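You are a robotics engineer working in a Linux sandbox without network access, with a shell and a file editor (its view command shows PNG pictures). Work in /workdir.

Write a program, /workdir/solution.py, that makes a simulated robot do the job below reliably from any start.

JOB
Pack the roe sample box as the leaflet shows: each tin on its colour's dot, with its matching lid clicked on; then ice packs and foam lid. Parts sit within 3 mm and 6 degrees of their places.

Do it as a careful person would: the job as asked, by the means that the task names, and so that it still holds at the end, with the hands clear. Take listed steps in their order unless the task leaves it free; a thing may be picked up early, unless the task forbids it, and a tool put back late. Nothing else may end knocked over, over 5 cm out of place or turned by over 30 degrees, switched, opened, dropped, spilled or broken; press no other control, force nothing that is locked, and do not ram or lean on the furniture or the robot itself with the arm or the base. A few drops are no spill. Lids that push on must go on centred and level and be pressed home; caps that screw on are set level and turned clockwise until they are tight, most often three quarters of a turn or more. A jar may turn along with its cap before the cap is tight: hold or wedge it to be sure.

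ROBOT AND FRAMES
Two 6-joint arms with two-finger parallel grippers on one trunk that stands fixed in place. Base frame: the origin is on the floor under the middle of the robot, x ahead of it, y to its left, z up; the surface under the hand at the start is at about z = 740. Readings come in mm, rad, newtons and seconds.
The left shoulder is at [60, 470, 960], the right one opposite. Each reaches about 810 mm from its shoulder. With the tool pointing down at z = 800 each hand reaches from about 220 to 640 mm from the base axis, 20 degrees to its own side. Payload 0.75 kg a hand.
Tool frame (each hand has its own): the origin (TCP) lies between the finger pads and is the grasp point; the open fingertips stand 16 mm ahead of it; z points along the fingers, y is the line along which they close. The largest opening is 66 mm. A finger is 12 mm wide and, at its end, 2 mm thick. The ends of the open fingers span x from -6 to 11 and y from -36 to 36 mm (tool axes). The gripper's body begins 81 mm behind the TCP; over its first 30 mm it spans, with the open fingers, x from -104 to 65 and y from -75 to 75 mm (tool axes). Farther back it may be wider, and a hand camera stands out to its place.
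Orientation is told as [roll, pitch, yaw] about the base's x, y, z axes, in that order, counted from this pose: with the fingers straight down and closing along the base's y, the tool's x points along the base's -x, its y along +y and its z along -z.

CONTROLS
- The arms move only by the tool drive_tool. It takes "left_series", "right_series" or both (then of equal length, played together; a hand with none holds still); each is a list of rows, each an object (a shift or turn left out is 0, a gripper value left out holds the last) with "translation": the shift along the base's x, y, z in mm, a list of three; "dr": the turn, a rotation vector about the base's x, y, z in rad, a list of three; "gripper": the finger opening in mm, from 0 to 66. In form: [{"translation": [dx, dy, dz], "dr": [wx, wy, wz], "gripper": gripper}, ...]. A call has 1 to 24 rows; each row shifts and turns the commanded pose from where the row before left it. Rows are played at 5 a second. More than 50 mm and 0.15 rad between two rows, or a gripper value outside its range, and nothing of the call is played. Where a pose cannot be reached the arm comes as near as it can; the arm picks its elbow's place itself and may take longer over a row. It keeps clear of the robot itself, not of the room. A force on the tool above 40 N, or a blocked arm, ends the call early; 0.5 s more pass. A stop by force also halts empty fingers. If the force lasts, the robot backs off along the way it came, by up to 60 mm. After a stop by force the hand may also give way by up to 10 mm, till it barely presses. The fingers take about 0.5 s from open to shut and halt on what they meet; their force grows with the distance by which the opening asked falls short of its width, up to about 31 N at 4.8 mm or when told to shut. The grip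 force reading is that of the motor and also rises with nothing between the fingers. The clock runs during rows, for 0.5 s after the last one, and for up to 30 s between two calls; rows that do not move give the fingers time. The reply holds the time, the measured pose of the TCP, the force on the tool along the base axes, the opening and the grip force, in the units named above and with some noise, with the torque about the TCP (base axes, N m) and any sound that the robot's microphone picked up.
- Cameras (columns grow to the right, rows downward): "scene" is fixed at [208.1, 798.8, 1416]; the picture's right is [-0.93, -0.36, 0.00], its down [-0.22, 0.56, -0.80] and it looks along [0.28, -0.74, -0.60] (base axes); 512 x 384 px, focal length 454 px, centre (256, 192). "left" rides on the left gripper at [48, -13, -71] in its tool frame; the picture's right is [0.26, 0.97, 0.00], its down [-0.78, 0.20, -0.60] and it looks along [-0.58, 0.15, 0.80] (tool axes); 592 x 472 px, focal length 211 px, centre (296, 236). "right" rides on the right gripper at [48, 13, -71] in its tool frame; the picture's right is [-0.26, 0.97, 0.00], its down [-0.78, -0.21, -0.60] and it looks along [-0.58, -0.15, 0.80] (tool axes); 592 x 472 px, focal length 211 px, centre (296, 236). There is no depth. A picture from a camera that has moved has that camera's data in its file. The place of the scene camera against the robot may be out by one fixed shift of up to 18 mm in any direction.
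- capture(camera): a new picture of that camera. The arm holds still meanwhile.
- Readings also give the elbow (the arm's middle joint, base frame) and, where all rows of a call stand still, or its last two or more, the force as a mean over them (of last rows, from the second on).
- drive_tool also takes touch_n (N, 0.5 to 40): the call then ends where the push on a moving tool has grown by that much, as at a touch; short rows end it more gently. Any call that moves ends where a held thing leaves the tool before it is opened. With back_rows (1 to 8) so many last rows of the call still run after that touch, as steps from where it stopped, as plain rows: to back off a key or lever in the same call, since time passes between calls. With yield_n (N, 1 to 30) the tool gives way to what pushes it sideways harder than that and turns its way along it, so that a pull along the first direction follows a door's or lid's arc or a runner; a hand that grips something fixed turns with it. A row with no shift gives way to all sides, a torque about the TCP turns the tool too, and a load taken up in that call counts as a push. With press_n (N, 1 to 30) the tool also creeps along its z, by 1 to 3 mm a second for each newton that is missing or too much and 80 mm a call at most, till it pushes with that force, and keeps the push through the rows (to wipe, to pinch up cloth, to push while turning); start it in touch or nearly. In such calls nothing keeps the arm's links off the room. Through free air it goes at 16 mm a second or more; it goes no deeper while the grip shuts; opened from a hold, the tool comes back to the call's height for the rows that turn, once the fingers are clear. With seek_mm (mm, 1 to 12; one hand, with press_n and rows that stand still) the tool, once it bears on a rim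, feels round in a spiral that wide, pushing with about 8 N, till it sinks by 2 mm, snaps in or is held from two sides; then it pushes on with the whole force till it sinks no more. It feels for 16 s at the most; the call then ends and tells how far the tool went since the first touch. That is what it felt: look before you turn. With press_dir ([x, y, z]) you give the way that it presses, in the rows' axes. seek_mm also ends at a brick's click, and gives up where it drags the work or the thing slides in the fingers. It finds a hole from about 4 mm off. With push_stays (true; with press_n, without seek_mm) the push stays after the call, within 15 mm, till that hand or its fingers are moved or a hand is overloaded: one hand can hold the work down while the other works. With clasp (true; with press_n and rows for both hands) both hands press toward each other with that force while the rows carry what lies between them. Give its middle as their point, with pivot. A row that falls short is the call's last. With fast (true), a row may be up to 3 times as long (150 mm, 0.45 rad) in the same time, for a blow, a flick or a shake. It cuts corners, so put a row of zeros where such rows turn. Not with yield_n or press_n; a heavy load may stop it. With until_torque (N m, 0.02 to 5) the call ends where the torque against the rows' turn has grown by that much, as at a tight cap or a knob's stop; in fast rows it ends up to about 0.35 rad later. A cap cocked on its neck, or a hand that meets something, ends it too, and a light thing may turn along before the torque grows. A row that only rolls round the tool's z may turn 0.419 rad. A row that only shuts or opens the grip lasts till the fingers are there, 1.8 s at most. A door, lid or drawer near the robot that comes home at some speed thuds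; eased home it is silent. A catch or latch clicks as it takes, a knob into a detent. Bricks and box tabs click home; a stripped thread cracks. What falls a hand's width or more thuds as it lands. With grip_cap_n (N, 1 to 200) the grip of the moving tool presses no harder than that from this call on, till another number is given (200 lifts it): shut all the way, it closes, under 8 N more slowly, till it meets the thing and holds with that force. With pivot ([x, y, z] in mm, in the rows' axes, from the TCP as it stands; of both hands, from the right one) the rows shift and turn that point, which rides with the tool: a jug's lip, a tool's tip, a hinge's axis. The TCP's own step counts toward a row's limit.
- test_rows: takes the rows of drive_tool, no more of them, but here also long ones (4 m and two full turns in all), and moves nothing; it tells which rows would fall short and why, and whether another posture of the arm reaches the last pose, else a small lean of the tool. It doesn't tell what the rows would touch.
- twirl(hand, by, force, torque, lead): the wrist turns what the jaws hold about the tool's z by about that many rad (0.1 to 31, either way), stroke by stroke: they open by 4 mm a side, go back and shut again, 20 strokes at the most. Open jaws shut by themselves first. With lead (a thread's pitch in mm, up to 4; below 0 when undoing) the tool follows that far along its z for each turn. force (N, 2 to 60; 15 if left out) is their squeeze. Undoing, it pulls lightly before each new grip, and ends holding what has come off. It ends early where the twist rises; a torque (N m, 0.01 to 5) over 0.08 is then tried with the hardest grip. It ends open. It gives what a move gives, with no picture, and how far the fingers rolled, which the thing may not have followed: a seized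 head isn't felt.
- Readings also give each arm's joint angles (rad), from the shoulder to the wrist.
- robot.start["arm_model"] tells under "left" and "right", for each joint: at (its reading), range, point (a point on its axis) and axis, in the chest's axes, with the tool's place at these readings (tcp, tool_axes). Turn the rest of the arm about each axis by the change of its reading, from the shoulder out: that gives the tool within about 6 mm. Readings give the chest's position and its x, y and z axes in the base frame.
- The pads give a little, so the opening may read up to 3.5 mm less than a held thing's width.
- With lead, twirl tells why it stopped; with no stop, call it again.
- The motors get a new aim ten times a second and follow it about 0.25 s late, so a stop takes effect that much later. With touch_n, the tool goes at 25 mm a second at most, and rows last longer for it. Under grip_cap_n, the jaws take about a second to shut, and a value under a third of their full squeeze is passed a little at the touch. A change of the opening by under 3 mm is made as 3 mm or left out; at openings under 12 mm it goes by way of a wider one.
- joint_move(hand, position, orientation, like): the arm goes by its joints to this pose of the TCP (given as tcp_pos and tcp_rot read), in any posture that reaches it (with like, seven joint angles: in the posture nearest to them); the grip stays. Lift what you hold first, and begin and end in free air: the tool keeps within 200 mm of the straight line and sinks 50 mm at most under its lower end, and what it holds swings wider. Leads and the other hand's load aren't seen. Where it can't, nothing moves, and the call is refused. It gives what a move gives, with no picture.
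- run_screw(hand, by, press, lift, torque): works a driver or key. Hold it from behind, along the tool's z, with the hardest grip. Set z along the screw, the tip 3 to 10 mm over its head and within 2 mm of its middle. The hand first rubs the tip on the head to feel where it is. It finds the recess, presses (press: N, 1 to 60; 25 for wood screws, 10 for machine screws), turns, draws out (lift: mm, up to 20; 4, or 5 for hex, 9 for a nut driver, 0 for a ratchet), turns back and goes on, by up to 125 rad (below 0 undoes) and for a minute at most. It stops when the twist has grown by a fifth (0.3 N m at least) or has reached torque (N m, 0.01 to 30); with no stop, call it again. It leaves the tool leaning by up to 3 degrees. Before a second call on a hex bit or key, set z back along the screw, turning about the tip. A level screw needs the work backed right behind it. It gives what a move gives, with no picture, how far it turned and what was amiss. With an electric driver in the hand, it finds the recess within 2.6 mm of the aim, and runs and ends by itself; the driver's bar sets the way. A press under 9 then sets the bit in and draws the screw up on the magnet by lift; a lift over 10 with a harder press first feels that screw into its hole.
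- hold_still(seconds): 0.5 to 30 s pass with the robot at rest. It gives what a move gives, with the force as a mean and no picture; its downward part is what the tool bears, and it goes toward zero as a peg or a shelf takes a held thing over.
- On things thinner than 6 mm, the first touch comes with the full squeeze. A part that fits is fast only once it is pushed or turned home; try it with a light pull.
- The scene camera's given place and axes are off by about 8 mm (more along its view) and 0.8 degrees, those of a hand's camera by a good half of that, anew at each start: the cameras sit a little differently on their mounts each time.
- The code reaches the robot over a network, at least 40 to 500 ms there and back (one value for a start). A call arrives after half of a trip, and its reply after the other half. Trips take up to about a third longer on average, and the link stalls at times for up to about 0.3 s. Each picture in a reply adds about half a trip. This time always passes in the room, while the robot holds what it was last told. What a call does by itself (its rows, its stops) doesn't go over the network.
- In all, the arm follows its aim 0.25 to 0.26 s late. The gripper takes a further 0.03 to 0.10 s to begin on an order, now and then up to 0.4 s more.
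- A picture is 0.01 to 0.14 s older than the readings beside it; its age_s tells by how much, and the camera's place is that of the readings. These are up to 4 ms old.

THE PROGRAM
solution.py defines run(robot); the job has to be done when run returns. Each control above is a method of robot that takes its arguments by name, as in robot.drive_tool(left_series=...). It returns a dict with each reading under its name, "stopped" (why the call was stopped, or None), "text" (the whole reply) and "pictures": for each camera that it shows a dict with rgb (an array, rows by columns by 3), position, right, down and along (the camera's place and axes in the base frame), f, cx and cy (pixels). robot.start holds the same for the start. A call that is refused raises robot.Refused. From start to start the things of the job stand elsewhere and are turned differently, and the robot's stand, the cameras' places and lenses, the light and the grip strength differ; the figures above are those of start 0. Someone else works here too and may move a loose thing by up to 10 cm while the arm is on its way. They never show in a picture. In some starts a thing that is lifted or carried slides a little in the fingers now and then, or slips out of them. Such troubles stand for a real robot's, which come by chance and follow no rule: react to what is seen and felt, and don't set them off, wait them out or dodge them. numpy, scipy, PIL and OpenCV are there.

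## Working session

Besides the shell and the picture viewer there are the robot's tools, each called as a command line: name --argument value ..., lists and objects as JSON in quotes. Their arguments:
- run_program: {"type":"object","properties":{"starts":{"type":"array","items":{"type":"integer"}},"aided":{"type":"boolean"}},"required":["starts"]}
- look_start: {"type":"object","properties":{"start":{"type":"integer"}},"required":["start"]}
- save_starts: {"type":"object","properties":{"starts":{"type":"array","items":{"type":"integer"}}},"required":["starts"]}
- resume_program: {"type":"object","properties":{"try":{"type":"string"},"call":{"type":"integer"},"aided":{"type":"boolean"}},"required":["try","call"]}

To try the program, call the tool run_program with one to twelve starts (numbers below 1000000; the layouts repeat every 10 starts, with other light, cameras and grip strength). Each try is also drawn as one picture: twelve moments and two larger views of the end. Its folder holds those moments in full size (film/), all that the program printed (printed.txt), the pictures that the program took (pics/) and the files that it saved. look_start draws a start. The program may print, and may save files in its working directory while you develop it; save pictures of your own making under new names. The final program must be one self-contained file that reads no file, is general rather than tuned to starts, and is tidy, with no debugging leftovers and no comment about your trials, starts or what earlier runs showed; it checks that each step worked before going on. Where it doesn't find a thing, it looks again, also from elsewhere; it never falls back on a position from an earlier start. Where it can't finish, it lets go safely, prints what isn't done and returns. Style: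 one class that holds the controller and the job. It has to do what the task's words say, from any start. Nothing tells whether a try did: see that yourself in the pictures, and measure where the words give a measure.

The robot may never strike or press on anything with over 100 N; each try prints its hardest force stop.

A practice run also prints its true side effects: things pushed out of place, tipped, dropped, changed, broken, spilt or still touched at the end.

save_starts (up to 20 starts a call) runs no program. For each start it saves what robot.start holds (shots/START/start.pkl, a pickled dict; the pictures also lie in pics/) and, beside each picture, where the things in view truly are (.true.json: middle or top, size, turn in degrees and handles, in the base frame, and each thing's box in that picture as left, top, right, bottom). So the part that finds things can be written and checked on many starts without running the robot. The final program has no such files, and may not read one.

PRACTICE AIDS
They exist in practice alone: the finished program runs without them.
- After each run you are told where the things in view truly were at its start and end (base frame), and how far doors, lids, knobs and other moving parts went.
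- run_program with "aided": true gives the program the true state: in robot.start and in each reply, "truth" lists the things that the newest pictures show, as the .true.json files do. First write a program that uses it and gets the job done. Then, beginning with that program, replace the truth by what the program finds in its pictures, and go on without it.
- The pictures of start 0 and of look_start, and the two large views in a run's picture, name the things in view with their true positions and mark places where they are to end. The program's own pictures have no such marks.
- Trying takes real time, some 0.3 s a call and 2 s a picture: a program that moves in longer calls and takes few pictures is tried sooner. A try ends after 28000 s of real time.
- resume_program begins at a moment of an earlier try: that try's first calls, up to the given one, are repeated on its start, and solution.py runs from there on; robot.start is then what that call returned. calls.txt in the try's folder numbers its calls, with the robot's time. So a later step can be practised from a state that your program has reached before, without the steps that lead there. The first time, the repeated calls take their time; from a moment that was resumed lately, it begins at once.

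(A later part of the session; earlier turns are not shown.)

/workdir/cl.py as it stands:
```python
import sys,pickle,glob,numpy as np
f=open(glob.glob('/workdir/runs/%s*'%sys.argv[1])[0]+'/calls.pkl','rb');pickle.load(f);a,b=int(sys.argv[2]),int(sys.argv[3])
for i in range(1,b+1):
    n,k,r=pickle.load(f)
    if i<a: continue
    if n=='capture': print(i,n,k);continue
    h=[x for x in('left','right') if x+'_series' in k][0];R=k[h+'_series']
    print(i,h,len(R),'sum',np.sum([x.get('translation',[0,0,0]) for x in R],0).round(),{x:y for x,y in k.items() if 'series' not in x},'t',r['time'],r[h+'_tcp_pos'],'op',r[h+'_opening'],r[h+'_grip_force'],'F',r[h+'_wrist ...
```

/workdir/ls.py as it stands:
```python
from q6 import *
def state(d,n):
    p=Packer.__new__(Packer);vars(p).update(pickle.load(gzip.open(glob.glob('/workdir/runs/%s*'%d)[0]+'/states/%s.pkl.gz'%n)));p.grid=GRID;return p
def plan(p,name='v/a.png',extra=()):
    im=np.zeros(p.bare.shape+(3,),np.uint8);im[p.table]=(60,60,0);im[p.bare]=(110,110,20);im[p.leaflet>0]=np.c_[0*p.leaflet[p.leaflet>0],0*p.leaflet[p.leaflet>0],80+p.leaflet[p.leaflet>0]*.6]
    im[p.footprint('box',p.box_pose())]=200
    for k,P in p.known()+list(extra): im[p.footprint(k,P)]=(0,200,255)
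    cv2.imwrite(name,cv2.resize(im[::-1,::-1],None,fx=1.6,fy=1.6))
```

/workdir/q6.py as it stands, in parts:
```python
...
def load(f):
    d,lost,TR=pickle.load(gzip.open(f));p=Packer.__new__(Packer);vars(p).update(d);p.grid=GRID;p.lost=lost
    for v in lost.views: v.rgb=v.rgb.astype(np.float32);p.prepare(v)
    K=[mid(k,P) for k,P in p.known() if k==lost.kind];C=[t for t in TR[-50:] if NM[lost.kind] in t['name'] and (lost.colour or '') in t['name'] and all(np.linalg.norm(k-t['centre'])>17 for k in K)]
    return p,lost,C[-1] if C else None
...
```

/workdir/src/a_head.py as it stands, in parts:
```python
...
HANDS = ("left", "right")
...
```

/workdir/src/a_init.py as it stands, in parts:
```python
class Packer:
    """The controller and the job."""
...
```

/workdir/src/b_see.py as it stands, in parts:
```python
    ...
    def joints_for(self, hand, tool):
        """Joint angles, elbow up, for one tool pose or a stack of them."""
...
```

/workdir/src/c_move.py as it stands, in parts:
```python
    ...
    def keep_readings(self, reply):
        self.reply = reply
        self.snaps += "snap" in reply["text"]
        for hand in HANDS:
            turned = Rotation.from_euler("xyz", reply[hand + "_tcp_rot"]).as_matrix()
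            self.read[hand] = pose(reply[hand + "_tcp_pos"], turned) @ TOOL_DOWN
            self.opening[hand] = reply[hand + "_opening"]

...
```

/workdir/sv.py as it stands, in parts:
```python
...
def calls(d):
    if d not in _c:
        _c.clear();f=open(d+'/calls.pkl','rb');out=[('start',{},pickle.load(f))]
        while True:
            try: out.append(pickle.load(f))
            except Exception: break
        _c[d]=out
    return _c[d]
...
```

View /workdir/v/a.png

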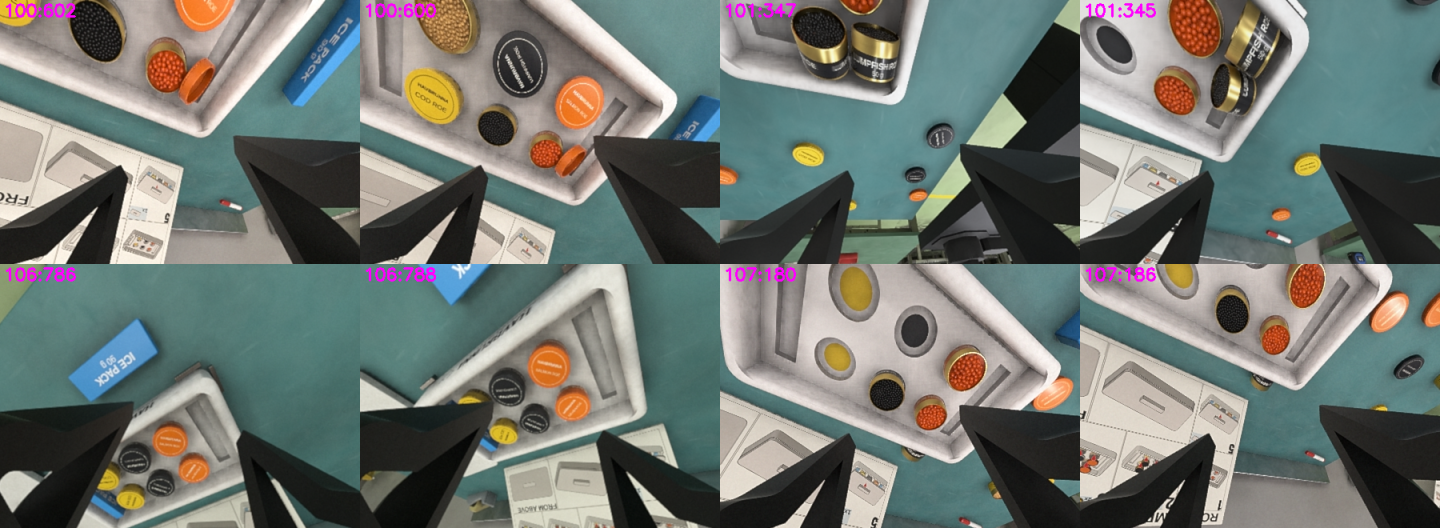

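```bash
cd /workdir; awk '$1>=373 && $1<=535' runs/032_start105/log.txt | grep -vE "RAISED|creep" | cut -c1-175 | head -75
```

```text
373 INJECT tin yellow lift/row 9
373 recover RuntimeError('it slipped out of the fingers')
373 lose ('tin', array([ 480., -141.,  830.]))
374 look_round [ 480.07 -141.33  829.98]
383 spot_lost ('tin', 'yellow', 4)
383   spot_lost tin merit 24 at [498. -83. 789.] inbox [-63. -39.  49.] lean 44 true ([433.0, -95.0, 762.0], 92)
383 recover RuntimeError('it was not found where it fell')
383 look_round [ 480.07 -141.33  829.98]
391 spot_lost ('tin', 'yellow', 8)
391   spot_lost tin merit 249 at [425. -92. 766.] inbox [ -54. -112.   26.] lean 96 true ([433.0, -95.0, 762.0], 92)
391 approach right hold 50 op 66 cost 34.6
394   sight_fallen 0.48/65 [-4.9  3.4  8.7 -0.6  0.2  4.5]
396   sight_fallen 0.47/82 [-1.3  0.4  0.1 -0.1 -0.2  0.8]
398 recover RuntimeError('it was not where it had been seen')
398 look_round [435.78 -89.53 776.94]
398   detour 40
407 spot_lost ('tin', 'yellow', 5)
407   spot_lost tin merit 143 at [424. -93. 763.] inbox [ -53. -113.   23.] lean 93 true ([433.0, -95.0, 762.0], 92)
407 approach right hold 50 op 66 cost 30.3
410   sight_fallen 0.59/80 [-2.4  4.   7.2 -0.5 -6.   3.4]
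412   sight_fallen 0.47/80 [-1.   0.1 -1.  -0.1 -0.5  0.8]
412 recover RuntimeError('something is in the way')
412 look_round [437.83 -89.39 770.19]
412   detour 40
421 spot_lost ('tin', 'yellow', 5)
421   spot_lost tin merit 177 at [422. -89. 756.] inbox [ -57. -115.   16.] lean 95 true ([433.0, -95.0, 762.0], 92)
421 approach right hold 90 op 66 cost 52.0
425   sight_fallen 0.47/82 [ 0.1 -2.   4.1  0.1  2.1 -0.2]
427   sight_fallen 0.59/102 [-1.6 -0.7 -2.4  0.1  3.3  1.2]
429   sight_fallen 0.47/80 [-0.7  0.1  0.   0.  -0.2  0.2]
432   lower True [ 0.6 -0.7  0.1  0.5 -0.1 -0.4] F[1. 2. 4.] op66.0  
433 set_down 
433 turn_over 
438 lose ('tin', array([ 738., -433.,  766.]))
439 look_round [ 737.55 -433.43  765.7 ]
443 spot_lost ('tin', 'yellow', 2)
443   spot_lost tin merit 158 at [ 707. -424.  752.] inbox [278. 170.  12.] lean 0 true ([742.0, -426.0, 757.0], 0)
443 pick 
443   choose_thing tin yellow [ 706. -424.] right cost 3.1 tilt 25
443 approach right hold 25 op 66 cost 3.1
446   learn tin 0.85/101/1.00 sur 3.8 step [ 8.7  0.6 -6.5  0.1  0.4  0.1]
448   learn tin 0.79/93/1.00 sur 2.8 step [ 1.7  0.4 -4.4  0.   0.5 -0.8]
450   learn tin 0.73/86/1.00 sur 2.4 step [ 2.   0.  -3.4 -0.1  0.5  0.5]
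454   lower True [-1.5  0.  -6.2  0.2 -0.1 -0.6] F[12.  2. -0.] op65.8  
455   pick held [ 5.1  0.  30.8] op 44.8
455 insert tin [ 70. -35.] right
458   align False box 0.15/59 cont 0.38/13 held 0.90/90 rel(rad,tan,z) [13.8 12.  60.9] lean 3.2 yaw 90.0 inhand [ 6.7 -0.1 32.1] est-true [-9.2 -9.7 -2.1]
460   align False box 0.27/79 cont 0.37/10 held 0.91/91 rel(rad,tan,z) [ 7.3  8.6 41.8] lean 0.3 yaw 90.0 inhand [ 6.7 -0.2 32.2] est-true [ -7.9 -10.   -2.2]
461   sink [-1.7  1.   0.6 -0.3 -0.   0.2] F[0. 1. 4.] op44.8  
462   sink [ 0.2 -0.3  0.4 -0.4 -0.1 -0. ] F[2. 1. 4.] op44.8  
463   sink [ 1.2  0.   0.1 -0.3 -0.1  0.1] F[2. 1. 4.] op44.8  
464   align False box 0.26/56 cont 0.38/6 held 0.80/80 rel(rad,tan,z) [ 4.   2.2 23.3] lean 0.3 yaw -90.0 inhand [ 6.8 -0.2 32.1] est-true [ -7.4 -10.2  -1.7]
465   sink [-0.6 -0.5 -0.2 -0.3 -0.1 -0.1] F[2. 1. 4.] op44.8  
466   sink [-0.8 -0.2  0.3 -0.4 -0.1 -0. ] F[2. 2. 4.] op44.8  
467   sink [ 0.7 -0.1 -0.5 -0.2 -0.4 -0.2] F[1. 2. 4.] op44.8  
468   align False box 0.23/32 cont 0.32/12 held 0.86/86 rel(rad,tan,z) [ 1.  -0.3 12.6] lean 0.3 yaw 89.9 inhand [ 6.9 -0.1 32.1] est-true [-6.8 -9.9 -1.4]
469   sink [ 1.9 -0.   5.   0.1 -0.8 -0.2] F[-2. -0. 10.] op44.8  
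470   sink [ 3.8  0.8  4.9  0.3 -1.5 -0.3] F[-2. -1. 14.] op44.8  
471   insert False
471 recover RuntimeError('it did not go in')
471 insert tin [ 70. -35.] right
474   align False box 0.15/57 cont 0.33/12 held 0.87/88 rel(rad,tan,z) [14.2 12.4 60.3] lean 0.4 yaw 89.6 inhand [ 6.5 -0.  32.2] est-true [-8.1 -9.1 -2.7]
476   align False box 0.24/72 cont 0.42/11 held 0.91/91 rel(rad,tan,z) [ 7.5  8.5 42. ] lean 0.3 yaw 89.9 inhand [ 6.5 -0.1 32.2] est-true [-7.7 -9.9 -2. ]
477   sink [-0.8  0.7 -0.2 -0.1 -0.4 -0.1] F[1. 2. 4.] op44.5  
478   sink [ 0.8 -0.8  1.  -0.1 -0.5 -0.3] F[1. 1. 4.] op44.5  
479   sink [-0.2 -0.3  0.3 -0.1 -0.5 -0.2] F[2. 2. 3.] op44.5  
480   align False box 0.24/49 cont 0.42/8 held 0.84/84 rel(rad,tan,z) [ 1.8  3.6 23.7] lean 0.5 yaw 89.8 inhand [ 6.6 -0.2 32.1] est-true [ -7.1 -10.1  -1.3]
481   sink [-0.3 -0.4  0.  -0.2 -0.5 -0.2] F[2. 3. 3.] op44.5  
482   sink [-0.3  0.2  0.3 -0.2 -0.6 -0.3] F[1. 2. 3.] op44.5  
483   sink [ 0.7 -0.  -0.2 -0.2 -0.6 -0.4] F[1. 1. 4.] op44.5  
484   align False box 0.34/45 cont 0.32/13 held 0.85/85 rel(rad,tan,z) [-0.3  0.5 12.8] lean 0.5 yaw 89.7 inhand [ 6.7 -0.1 32.1] est-true [-7.3 -9.8 -1.2]
485   sink [ 2.8  0.5  5.1  0.1 -1.2 -0.3] F[-1.  0. 10.] op44.5  
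486   sink [ 3.5  0.7  4.8  0.3 -1.7 -0.3] F[ 0.  1. 13.] op44.5  
487   insert False
487 recover RuntimeError('it did not go in')
```

```bash
cd /workdir; export OMP_NUM_THREADS=1; cat > jf.py <<'E'
from ls import *
np.set_printoptions(suppress=True,precision=2,linewidth=200)
def check(d):
    f=open(d+'/calls.pkl','rb');st=pickle.load(f);p=Packer.__new__(Packer);p.shoulder={h:np.add(st["chest position"],st["arm_model"][h]["point"][1]) for h in HANDS};p.read,p.opening,p.snaps={},{},0;i=0;bad=[]
    while 1:
        try: n,k,r=pickle.load(f)
        except Exception: break
        i+=1
        if n!='drive_tool': continue
        p.keep_readings(r)
        for h in HANDS:
            q=np.array(r[h+'_joint angles']);m=p.joints_for(h,p.read[h]);e=abs(np.delete(q,2)-m).max()
            if e>.3 and h+'_series' in k: bad.append((i,h,q,m))
    if bad:
        print(d[-12:],len(bad),bad[0][0],bad[-1][0])
        for b in bad[:2]: print('  ',*b)
if __name__=='__main__':
    for d in sorted(sum((glob.glob('/workdir/runs/%s*'%a) for a in sys.argv[1:]),[])): check(d)
E
python3 jf.py 032 031 025 024; python3 cl.py 032_start105 420 440 | cut -c1-130
```

```text
/024_start46 467 2 923
   2 left [-0.27  0.28  0.    1.5   0.01  1.38 -1.41] [ 0.26  0.28  1.5  -0.01  1.38  1.4 ]
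   4 left [-0.01  0.27  0.    1.51  0.    1.36 -1.41] [ 0.01  0.27  1.52 -0.    1.36  1.41]
/024_start47 391 2 815
   2 left [-0.27  0.29  0.    1.5   0.02  1.38 -1.41] [ 0.27  0.29  1.5  -0.01  1.38  1.41]
   4 left [-0.    0.27  0.    1.52 -0.    1.36 -1.4 ] [0.   0.27 1.52 0.   1.36 1.4 ]
/024_start48 378 2 1054
   2 left [-0.27  0.28  0.    1.5   0.02  1.38 -1.4 ] [ 0.27  0.28  1.5  -0.02  1.38  1.4 ]
   4 left [-0.01  0.27  0.    1.51  0.    1.36 -1.41] [ 0.01  0.27  1.51 -0.    1.36  1.41]
/024_start49 135 2 483
   2 left [-0.17  0.28  0.    1.48  0.01  1.42 -1.21] [ 0.17  0.27  1.48 -0.01  1.42  1.21]
   3 left [-0.26  0.29  0.    1.49  0.01  1.4  -1.4 ] [ 0.26  0.29  1.5  -0.01  1.4   1.4 ]
/024_start50 182 2 654
   2 left [-0.27  0.28  0.    1.5   0.01  1.39 -1.41] [ 0.27  0.28  1.5  -0.02  1.39  1.4 ]
   4 left [-0.01  0.27  0.    1.51 -0.    1.37 -1.41] [0.01 0.27 1.51 0.   1.37 1.4 ]
/024_start51 19 2 76
   2 left [-0.27  0.28  0.    1.5   0.01  1.39 -1.41] [ 0.27  0.28  1.5  -0.01  1.39  1.41]
   4 left [-0.01  0.28  0.    1.51 -0.    1.36 -1.4 ] [0.01 0.27 1.51 0.   1.36 1.4 ]
/025_start52 273 2 648
   2 left [-0.27  0.28  0.    1.5   0.01  1.38 -1.4 ] [ 0.27  0.28  1.51 -0.01  1.38  1.4 ]
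   4 left [-0.01  0.27  0.    1.51  0.    1.36 -1.41] [ 0.01  0.27  1.51 -0.    1.36  1.41]
/025_start53 336 2 591
   2 left [-0.27  0.28  0.    1.5   0.02  1.39 -1.41] [ 0.27  0.28  1.5  -0.02  1.39  1.41]
   4 left [-0.01  0.27  0.    1.52  0.    1.36 -1.41] [ 0.01  0.26  1.52 -0.    1.36  1.4 ]
/025_start54 71 2 561
   2 left [-0.02  0.28  0.    1.42  0.02  1.47 -0.95] [ 0.02  0.28  1.42 -0.02  1.47  0.95]
   3 left [-0.27  0.28  0.    1.5   0.01  1.4  -1.41] [ 0.27  0.28  1.5  -0.01  1.4   1.41]
/025_start55 167 2 663
   2 left [-0.17  0.28  0.    1.49  0.02  1.42 -1.22] [ 0.17  0.28  1.49 -0.02  1.42  1.22]
   3 left [-0.27  0.29  0.    1.49  0.02  1.4  -1.41] [ 0.27  0.29  1.49 -0.02  1.4   1.41]
/025_start56 320 2 687
   2 left [-0.27  0.29  0.    1.49  0.01  1.39 -1.41] [ 0.27  0.29  1.5  -0.01  1.39  1.41]
   4 left [-0.01  0.27  0.    1.52  0.    1.36 -1.4 ] [ 0.01  0.27  1.52 -0.    1.36  1.4 ]
/025_start57 312 2 627
   2 left [-0.27  0.29  0.    1.5   0.01  1.38 -1.41] [ 0.27  0.29  1.5  -0.01  1.38  1.41]
   4 left [-0.    0.26  0.    1.52  0.    1.36 -1.39] [ 0.    0.26  1.53 -0.    1.36  1.39]
/025_start58 239 2 708
   2 left [-0.27  0.29  0.    1.5   0.01  1.39 -1.41] [ 0.27  0.28  1.5  -0.01  1.39  1.41]
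   4 left [-0.01  0.27  0.    1.52  0.    1.36 -1.41] [ 0.01  0.26  1.52 -0.    1.36  1.4 ]
/025_start59 170 2 644
   2 left [-0.17  0.29  0.    1.47  0.02  1.42 -1.22] [ 0.18  0.29  1.47 -0.02  1.42  1.22]
   3 left [-0.27  0.29  0.    1.49  0.01  1.4  -1.41] [ 0.27  0.29  1.49 -0.02  1.4   1.41]
/025_start60 247 2 862
   2 left [-0.27  0.28  0.    1.5   0.01  1.39 -1.41] [ 0.27  0.28  1.51 -0.01  1.39  1.41]
   4 left [-0.01  0.26  0.    1.52  0.    1.35 -1.41] [ 0.01  0.25  1.53 -0.    1.35  1.41]
/025_start61 183 2 563
   2 left [-0.27  0.29  0.    1.51  0.02  1.39 -1.41] [ 0.27  0.28  1.51 -0.02  1.39  1.41]
   4 left [-0.01  0.26  0.    1.51 -0.    1.35 -1.4 ] [0.01 0.26 1.52 0.   1.35 1.4 ]
/031_start62 316 2 754
   2 left [-0.27  0.28  0.    1.5   0.01  1.39 -1.4 ] [ 0.27  0.28  1.5  -0.01  1.38  1.4 ]
   4 left [-0.01  0.27  0.    1.52 -0.    1.36 -1.41] [0.01 0.27 1.52 0.   1.36 1.4 ]
/031_start63 385 2 655
   2 left [-0.27  0.28  0.    1.51  0.02  1.37 -1.41] [ 0.27  0.28  1.52 -0.02  1.37  1.41]
   4 left [-0.01  0.26  0.    1.52  0.    1.36 -1.4 ] [ 0.01  0.26  1.52 -0.    1.36  1.4 ]
/031_start64 73 2 510
   2 left [ 0.02  0.33  0.    1.38  0.02  1.47 -0.87] [-0.02  0.33  1.38 -0.02  1.47  0.87]
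   3 left [-0.27  0.3   0.    1.47  0.02  1.42 -1.41] [ 0.27  0.29  1.47 -0.02  1.42  1.41]
/031_start65 164 2 628
   2 left [-0.18  0.27  0.    1.51  0.02  1.4  -1.22] [ 0.18  0.27  1.51 -0.02  1.4   1.22]
   3 left [-0.27  0.28  0.    1.51  0.01  1.4  -1.41] [ 0.27  0.28  1.51 -0.02  1.4   1.41]
/031_start66 337 2 694
   2 left [-0.27  0.28  0.    1.51  0.02  1.39 -1.41] [ 0.27  0.27  1.51 -0.02  1.38  1.41]
   4 left [-0.01  0.27  0.    1.53  0.    1.35 -1.41] [0.01 0.26 1.53 0.   1.34 1.4 ]
/031_start67 313 2 635
   2 left [-0.27  0.29  0.    1.5   0.01  1.39 -1.41] [ 0.27  0.28  1.5  -0.01  1.38  1.41]
   4 left [-0.01  0.27  0.    1.51 -0.    1.36 -1.4 ] [0.01 0.27 1.51 0.   1.36 1.4 ]
/031_start68 247 2 715
   2 left [-0.27  0.29  0.    1.5   0.02  1.39 -1.41] [ 0.27  0.29  1.5  -0.02  1.39  1.41]
   4 left [ 0.    0.27  0.    1.51 -0.    1.36 -1.4 ] [0.   0.27 1.51 0.   1.36 1.4 ]
/031_start69 167 2 635
   2 left [-0.17  0.27  0.    1.49  0.02  1.42 -1.22] [ 0.17  0.27  1.49 -0.02  1.42  1.21]
   3 left [-0.27  0.29  0.    1.49  0.02  1.41 -1.41] [ 0.27  0.29  1.49 -0.02  1.41  1.41]
/031_start70 218 2 669
   2 left [-0.27  0.29  0.    1.5   0.01  1.39 -1.41] [ 0.27  0.29  1.5  -0.01  1.39  1.41]
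   4 left [-0.01  0.26  0.    1.52 -0.    1.36 -1.4 ] [ 0.01  0.26  1.52 -0.    1.36  1.4 ]
/031_start71 182 2 599
   2 left [-0.27  0.28  0.    1.51  0.01  1.38 -1.41] [ 0.27  0.28  1.51 -0.01  1.38  1.41]
   4 left [-0.01  0.27  0.    1.52  0.    1.35 -1.41] [ 0.01  0.27  1.52 -0.    1.35  1.41]
032_start100 160 2 596
   2 left [-0.27  0.28  0.    1.5   0.02  1.39 -1.41] [ 0.27  0.28  1.5  -0.02  1.39  1.41]
   4 left [-0.    0.27  0.    1.51 -0.01  1.36 -1.41] [0.   0.27 1.51 0.   1.36 1.41]
032_start101 102 2 337
   2 left [-0.27  0.29  0.    1.49  0.02  1.4  -1.41] [ 0.27  0.29  1.5  -0.02  1.39  1.41]
   4 left [-0.01  0.27  0.    1.52  0.    1.35 -1.41] [0.01 0.27 1.52 0.   1.35 1.4 ]
032_start102 422 2 1052
   2 left [-0.27  0.29  0.    1.5   0.02  1.39 -1.41] [ 0.27  0.29  1.5  -0.02  1.39  1.41]
   4 left [-0.01  0.27  0.    1.51 -0.    1.36 -1.4 ] [0.01 0.27 1.51 0.   1.36 1.4 ]
032_start103 761 2 1177
   2 left [-0.27  0.28  0.    1.51  0.01  1.38 -1.4 ] [ 0.27  0.28  1.51 -0.01  1.38  1.4 ]
   4 left [-0.01  0.27  0.    1.51  0.    1.36 -1.41] [ 0.01  0.27  1.51 -0.    1.36  1.41]
032_start104 88 2 367
   2 left [-0.09  0.31  0.    1.43  0.02  1.43 -1.04] [ 0.09  0.31  1.43 -0.02  1.43  1.04]
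   3 left [-0.27  0.29  0.    1.48  0.01  1.41 -1.41] [ 0.27  0.29  1.48 -0.02  1.41  1.41]
032_start105 221 2 585
   2 left [-0.17  0.26  0.    1.49  0.01  1.42 -1.21] [ 0.17  0.26  1.5  -0.01  1.42  1.21]
   3 left [-0.27  0.29  0.    1.5   0.02  1.4  -1.41] [ 0.27  0.29  1.5  -0.02  1.4   1.41]
032_start106 409 2 789
   2 left [-0.27  0.28  0.    1.5   0.02  1.38 -1.41] [ 0.27  0.28  1.5  -0.02  1.38  1.41]
   4 left [-0.01  0.27  0.    1.52  0.    1.36 -1.4 ] [0.01 0.27 1.52 0.   1.37 1.4 ]
032_start107 92 2 177
   2 left [-0.27  0.28  0.    1.51  0.02  1.37 -1.41] [ 0.27  0.28  1.51 -0.02  1.37  1.41]
   4 left [-0.01  0.28  0.    1.5   0.    1.37 -1.4 ] [ 0.01  0.27  1.51 -0.    1.37  1.4 ]
420 right 13 sum [-61.  29.  -8.] {} t 693.0 [404.9, -43.3, 999.1] op 66.0 0.0 F [-3.6, -5.2, -1.3] None []
421 capture {'camera': 'right'}
422 right 14 sum [  16.  -42. -145.] {} t 700.6 [418.0, -88.0, 846.8] op 66.0 0.1 F [8.5, 11.2, -1.6] None []
423 right 2 sum [  1.   6. -11.] {} t 701.6 [421.1, -80.3, 847.3] op 66.0 0.2 F [2.5, 2.2, 4.2] None []
424 right 2 sum [0 0 0] {} t 702.6 [421.0, -80.4, 847.0] op 66.0 0.2 F [0.5, 1.4, 3.4] None []
425 capture {'camera': 'right'}
426 right 5 sum [  3.  -5. -29.] {} t 704.3 [420.5, -85.3, 816.3] op 66.0 0.1 F [-9.9, -9.1, 2.0] None []
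427 capture {'camera': 'right'}
428 right 4 sum [ -1.  -2. -24.] {} t 705.8 [420.7, -87.6, 792.1] op 66.0 0.0 F [-8.5, -7.8, 2.8] None []
429 capture {'camera': 'right'}
430 right 2 sum [ -1.   1. -10.] {} t 706.8 [421.1, -86.9, 783.6] op 66.0 0.1 F [-1.5, -2.2, 3.6] None []
431 right 2 sum [ -3.   0. -10.] {} t 707.8 [420.5, -86.3, 775.5] op 66.0 0.0 F [0.3, 2.3, 3.9] None []
432 right 1 sum [-2. -0. -5.] {} t 708.6 [419.0, -87.2, 770.4] op 66.0 0.0 F [1.3, 2.4, 4.4] None []
433 right 2 sum [0 0 0] {'grip_cap_n': 200} t 710.2 [418.5, -86.9, 769.9] op 44.8 25.7 F [-2.6, -3.4, 5.7] None []
434 right 24 sum [ 225. -163.  110.] {} t 716.0 [640.0, -247.6, 857.5] op 44.8 26.2 F [19.2, 3.9, -6.5] None []
435 right 13 sum [ 105. -169.   -0.] {} t 719.2 [745.8, -417.9, 869.7] op 44.8 25.8 F [-14.8, -3.6, 3.7] None []
436 right 7 sum [  1.  -3. -70.] {} t 721.2 [744.7, -417.7, 799.0] op 44.8 26.3 F [-10.5, -2.5, 5.2] None []
437 right 2 sum [0 0 0] {} t 722.3 [745.3, -417.8, 799.8] op 65.8 0.0 F [-1.8, -0.3, 0.4] None []
438 right 7 sum [-1.  1. 54.] {} t 724.3 [744.1, -418.4, 838.4] op 65.8 0.1 F [17.5, 4.7, -10.4] None []
439 right 9 sum [ 1.  2. 98.] {} t 726.7 [747.6, -417.9, 931.0] op 65.8 0.0 F [3.1, 0.5, -6.9] None []
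440 right 13 sum [-100.  -30.   -0.] {} t 729.7 [656.5, -444.2, 954.0] op 65.8 0.0 F [-17.6, 0.1, -4.2] None []
```

```bash
cd /workdir && ls && wc -l src/*.py && ls keep runs | head -100
```

```text
base.py
build.py
c1.py
c10.py
c11.py
c2.py
c3.py
c4.py
c5.py
c6.py
c7.py
c8.py
c9.py
cl.py
dev.py
e1.py
e2.py
e3.py
e4.py
ed.py
f1.py
f2.py
f3.py
f4.py
f5.py
f6.py
f7.py
f8.py
f9.py
g1.py
g2.py
g3.py
g4.py
g5.py
geo.py
jf.py
keep
log.txt
ls.py
mont.py
o2.py
off.py
pics
ps.py
q1.py
q10.py
q2.py
q3.py
q4.py
q5.py
q6.py
q7.py
q8.py
q9.py
rec.py
resume.txt
runs
s1.py
s2.py
shots
sl.py
slip.py
sm.py
solution.py
src
st.py
start0
sv.py
t1.py
t2.py
t3.py
t4.py
t5.py
t6.py
t7.py
t8.py
t9.py
tr.py
truth.py
u1.py
u10.py
u11.py
u2.py
u3.py
u4.py
u5.py
u6.py
u7.py
u8.py
u9.py
v
w1.py
w2.py
w3.py
w4.py
w5.py
x1.py
x10.py
x11.py
x2.py
x3.py
x4.py
x4b.py
x5.py
x6.py
x7.py
x8.py
x9.py
   150 src/a_head.py
    20 src/a_init.py
   407 src/b_see.py
   208 src/b_things.py
   159 src/c_move.py
   207 src/d_plan.py
    74 src/e_survey.py
   294 src/f_job.py
   202 src/g_lost.py
    54 src/h_work.py
  1775 total
keep:
src_021
src_025
src_031
src_032

runs:
002_start4
003_start0
004_start0
004_start10
005_start0
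006_start0
006_start1
006_start16
006_start17
006_start18
006_start19
006_start2
006_start3
006_start4
006_start5
007_start3
008_start3
009_start3
009_start4
009_start5
009_start8
010_start4
010_start8
011_start4
011_start8
012_start4
012_start7
012_start8
013_start8
014_start8
015_start0
015_start4
015_start7
016_start1
016_start2
016_start3
016_start5
016_start6
016_start9
019_start1
019_start2
019_start5
019_start9
020_start3
021_start20
021_start21
021_start22
021_start23
021_start24
021_start25
021_start26
021_start27
021_start28
021_start29
022_start30
022_start31
022_start32
022_start33
022_start34
022_start37
023_start40
023_start41
023_start42
023_start43
023_start44
023_start45
024_start46
024_start47
024_start48
024_start49
024_start50
024_start51
025_start52
025_start53
025_start54
025_start55
025_start56
025_start57
025_start58
025_start59
025_start60
025_start61
026_start54
027_start54
028_start54
029_start54
030_start60
031_start62
031_start63
031_start64
031_start65
031_start66
031_start67
```

```bash
cd /workdir && cat src/a_head.py src/a_init.py
```

```text
"""Pack the roe sample box: tins, their lids, the ice packs, the foam lid.

Lengths are in mm, angles in rad. A pose is a 4 x 4 matrix. A thing's own frame
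stands in the middle of its underside, with x along its length.
"""
from collections import Counter
from contextlib import suppress
from itertools import product
from types import SimpleNamespace as Record

import cv2
import numpy as np
from scipy.spatial.transform import Rotation

HANDS = ("left", "right")
UPPER_ARM, FOREARM, HAND_LENGTH = np.array([60.0, 0.0, 300.0]), 300.0, 199.7
TOOL_DOWN = np.diag([-1.0, 1.0, -1.0, 1.0])
FLANGE = np.array([[0.0, 0.0, 1.0], [0.0, 1.0, 0.0], [-1.0, 0.0, 0.0]])
TIP = 16.0                      # the fingertips stand this far ahead of the TCP
WIDE = 66.0                     # largest opening
SLACK = np.array([2.0, 11.0, 6.5, 1.5, 3.0, 2.0]) * 1e-3    # by which friction keeps each joint behind its aim
STIFFNESS = np.array([43.0, 265.0, 227.0, 11.0, 37.0, 10.0])  # of the joints, N m per rad
JOINT_LOW, JOINT_HIGH = np.array([[-2.0, -1.0, 0.5, -1.9, 0.22, -2.7], [2.0, 1.18, 2.85, 1.9, 2.05, 2.7]])

# The table's level defines the height in the world frame; the arms are calibrated to it.
TABLE = 740.0
FLAT = "pack lying flat"        # a fallen ice pack is sought and taken as a kind of its own
# Half length, half width and height.
SIZE = {"tin": (23.0, 23.0, 34.0), "lid": (26.5, 26.5, 12.0), "pack": (60.0, 10.0, 40.0), FLAT: (60.0, 20.0, 20.0),
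        "cover": (163.0, 93.0, 22.0), "box": (163.0, 93.0, 62.0)}
ROUND, PACKS, COLOURS = ("tin", "lid"), ("pack", FLAT), ("orange", "black", "yellow")
NAMES = {"tin": "tin", "lid": "tin lid", "pack": "ice pack", "cover": "foam lid"}
MARK = {"tin": 21.5, "lid": 21.15}  # radius of the sharpest ring on top: a tin's mouth, a lid's print
UNDERSIDE = {"tin": 21.5, "lid": 23.3}  # the same below: a tin's base, a lid's mouth
LABEL = (3.0, 21.8)             # heights of the edges of a tin's label
BOX_WALL, BOX_FLOOR, BOX_DECK, BOX_ROUNDING = 16.0, 14.0, 26.0, 6.0
BLOCK_ROUNDING = 1.1            # of the edges of ice packs and foam lid
POCKETS = [(x, y) for x in (-70.0, 0.0, 70.0) for y in (-35.0, 35.0)]
POCKET_RADIUS, DOT_RADIUS = 23.7, 15.7
SLOTS, SLOT_SIZE = (-122.0, 122.0), (10.8, 60.8)
HANDLE = (50.0, 13.0, 44.0)     # of the foam lid ("cover")
PLUG = 7.0                      # of the foam lid, below its plate
# Height of the fingertips on a thing, its width there, and the opening to take it with.
GRASP = {"tin": (22.0, 46.0, WIDE), "lid": (5.0, 53.0, WIDE), "pack": (31.0, 20.0, 44.0), FLAT: (7.0, 40.0, 62.0),
         "cover": (30.0, 25.0, 56.0)}
FULL_GRIP, FOAM_GRIP = 200, 9   # limits of the grip in N
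# Where a fingertip bears on a thing to draw it toward its -x, so that it neither swerves nor tips.
DRAW = {"tin": (20.0, 0.0, 34.0), "lid": (0.0, 0.0, 12.0), "pack": (-38.0, 0.0, 40.0), "cover": (-120.0, 0.0, 22.0)}
# Height of a thing's seat in the box, how deep it sinks into it, and by how much the fingers open there.
SEAT = {"tin": (14.0, 12.0, 10.0), "lid": (38.0, 10.7, 7.0), "pack": (14.0, 12.0, 5.0), "cover": (62.0 - PLUG, PLUG, 30.0)}
# How far a dropped thing tends to stray and to spin, and how much it may lean.
STRAY = {"tin": (120, 0, np.pi), "lid": (120, 0, np.pi), "pack": (90, 0.5, 1.0), FLAT: (90, 0.5, 1.0), "cover": (70, 0.25, 0.45)}
SEARCHES = ((260, 150), (330, 90), (210, 60))  # for a dropped thing: the camera's height, and the least merit of a find
OVERTURNED = ((90, 5), (110, 5), (135, 0), (160, 0), (180, 0))  # holds on a fallen tin or lid: lean in degrees, slide
RETRY_SHIFTS = [(0, 0), (-1.5, 0), (1.5, 0)]   # of the aim at a seat; along the camera's view, where sight is least sure
CLEAR = TABLE + 92.0            # what is moved about stays above this level
RELAY_COST = 12.0               # of setting a thing down for a new grip, against the costs of poses
PATIENCE = 24                   # goes at taking, placing or checking, for one step
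LEAFLET_SLOPE, LEAFLET_HEIGHT = 2.5, 260.0

# Grid of the views from above.
CELL, GRID_X, GRID_Y = 2.5, (170.0, 900.0), (-900.0, 700.0)


def turn(axis, angle):
    return Rotation.from_rotvec(np.eye(3)["xyz".index(axis)] * angle).as_matrix()


def pose(position=(0, 0, 0), rotation=np.eye(3)):
    matrix = np.eye(4)
    matrix[:3, :3], matrix[:3, 3] = rotation, position
    return matrix


def inverse(matrix):
    return pose(-matrix[:3, :3].T @ matrix[:3, 3], matrix[:3, :3].T)


def carry(matrix, points):
    return np.asarray(points, float) @ matrix[:3, :3].T + matrix[:3, 3]


def nudge(matrix, step):
    """The pose shifted by step[:3] and turned about its own origin by step[3:] (world axes)."""
    return pose(matrix[:3, 3] + step[:3], Rotation.from_rotvec(step[3:]).as_matrix() @ matrix[:3, :3])


def between(start, end):
    """The step that nudges start to end."""
    return np.r_[end[:3, 3] - start[:3, 3], Rotation.from_matrix(end[:3, :3] @ start[:3, :3].T).as_rotvec()]


def play_about(place, pivot, sizes):
    """The covariance of a nudge to a pose that may shift along its own axes, and turn about them at a pivot."""
    effect = np.kron(np.eye(2), place[:3, :3])
    effect[:3, 3:] = np.cross(place[:3, :3].T, place[:3, 3] - pivot).T
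    return effect * np.square(sizes) @ effect.T


def heading(matrix):
    return np.arctan2(matrix[1, 0], matrix[0, 0])


def lean(matrix):
    return np.arccos(np.clip(matrix[2, 2], -1, 1))


def distance(one, other):
    return np.linalg.norm(one[:2, 3] - other[:2, 3])


def upright(matrix, height):
    return pose([*matrix[:2, 3], height], turn("z", heading(matrix)))


def raised(matrix, height):
    return pose([0, 0, height]) @ matrix


def pointing(tip, bearing, tilt, side=0.0):
    """The tool with its fingertips at a point, leaning from straight down toward a bearing."""
    axes = turn("z", bearing) @ turn("x", side) @ turn("y", -tilt) @ TOOL_DOWN[:3, :3]
    return pose(np.asarray(tip, float) - TIP * axes[:, 2], axes)


def wrap(angle, period=2 * np.pi):
    return (angle + period / 2) % period - period / 2


def ring(x, y, z, radius, count=48, thin=False):
    """Points on a level circle, each with its tangent and whether it is a thin line or an edge (seven columns)."""
    a = np.arange(count) * 2 * np.pi / count
    return np.c_[x + radius * np.cos(a), y + radius * np.sin(a), z + 0 * a, -np.sin(a), np.cos(a), 0 * a, thin + 0 * a]


def line(start, end, count, inset=0.0, way=1):
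    """Points on a straight edge, in the same form."""
    start, end = np.array(start, float), np.array(end, float)
    length = np.linalg.norm(end - start)
    along = np.linspace(inset, length - inset, count)[:, None] / length
    return np.c_[start + along * (end - start), np.tile([*(way * (end - start) / length), 0], (count, 1))]


def corners(a, b, z):
    return np.array([[a, b, z], [-a, b, z], [-a, -b, z], [a, -b, z]], float)



FLIP = pose([0, 0, SIZE["tin"][2]], turn("x", np.pi))   # turns a tin over where it is
PLINTH = (pose([-20, 0, TABLE]), 200, 700, 145, 0)      # the robot's own platform, as an obstacle

class Packer:
    """The controller and the job."""

    def __init__(self, robot):
        self.robot, start = robot, robot.start
        self.shoulder = {hand: np.add(start["chest position"], start["arm_model"][hand]["point"][1]) for hand in HANDS}
        self.read, self.opening, self.snaps = {}, {}, 0
        self.keep_readings(start)
        self.given_mount = {hand: inverse(self.read[hand]) @ self.camera_pose(start["pictures"][hand]) for hand in HANDS}
        self.mount = dict(self.given_mount)
        self.balance = {hand: np.ones(3, np.float32) for hand in HANDS}
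        self.slack = {hand: np.zeros(6) for hand in HANDS}
        x, y = np.meshgrid(np.arange(*GRID_X, CELL), np.arange(*GRID_Y, CELL), indexing="ij")
        self.grid = np.dstack([x, y, 0 * x])
        self.bare, self.pale, self.leaflet = np.zeros(x.shape, bool), np.zeros(x.shape, bool), 0 * x
        self.things, self.steps, self.held, self.lost = [], [], None, None
        self.parked = set()
        self.start_calibration()
```

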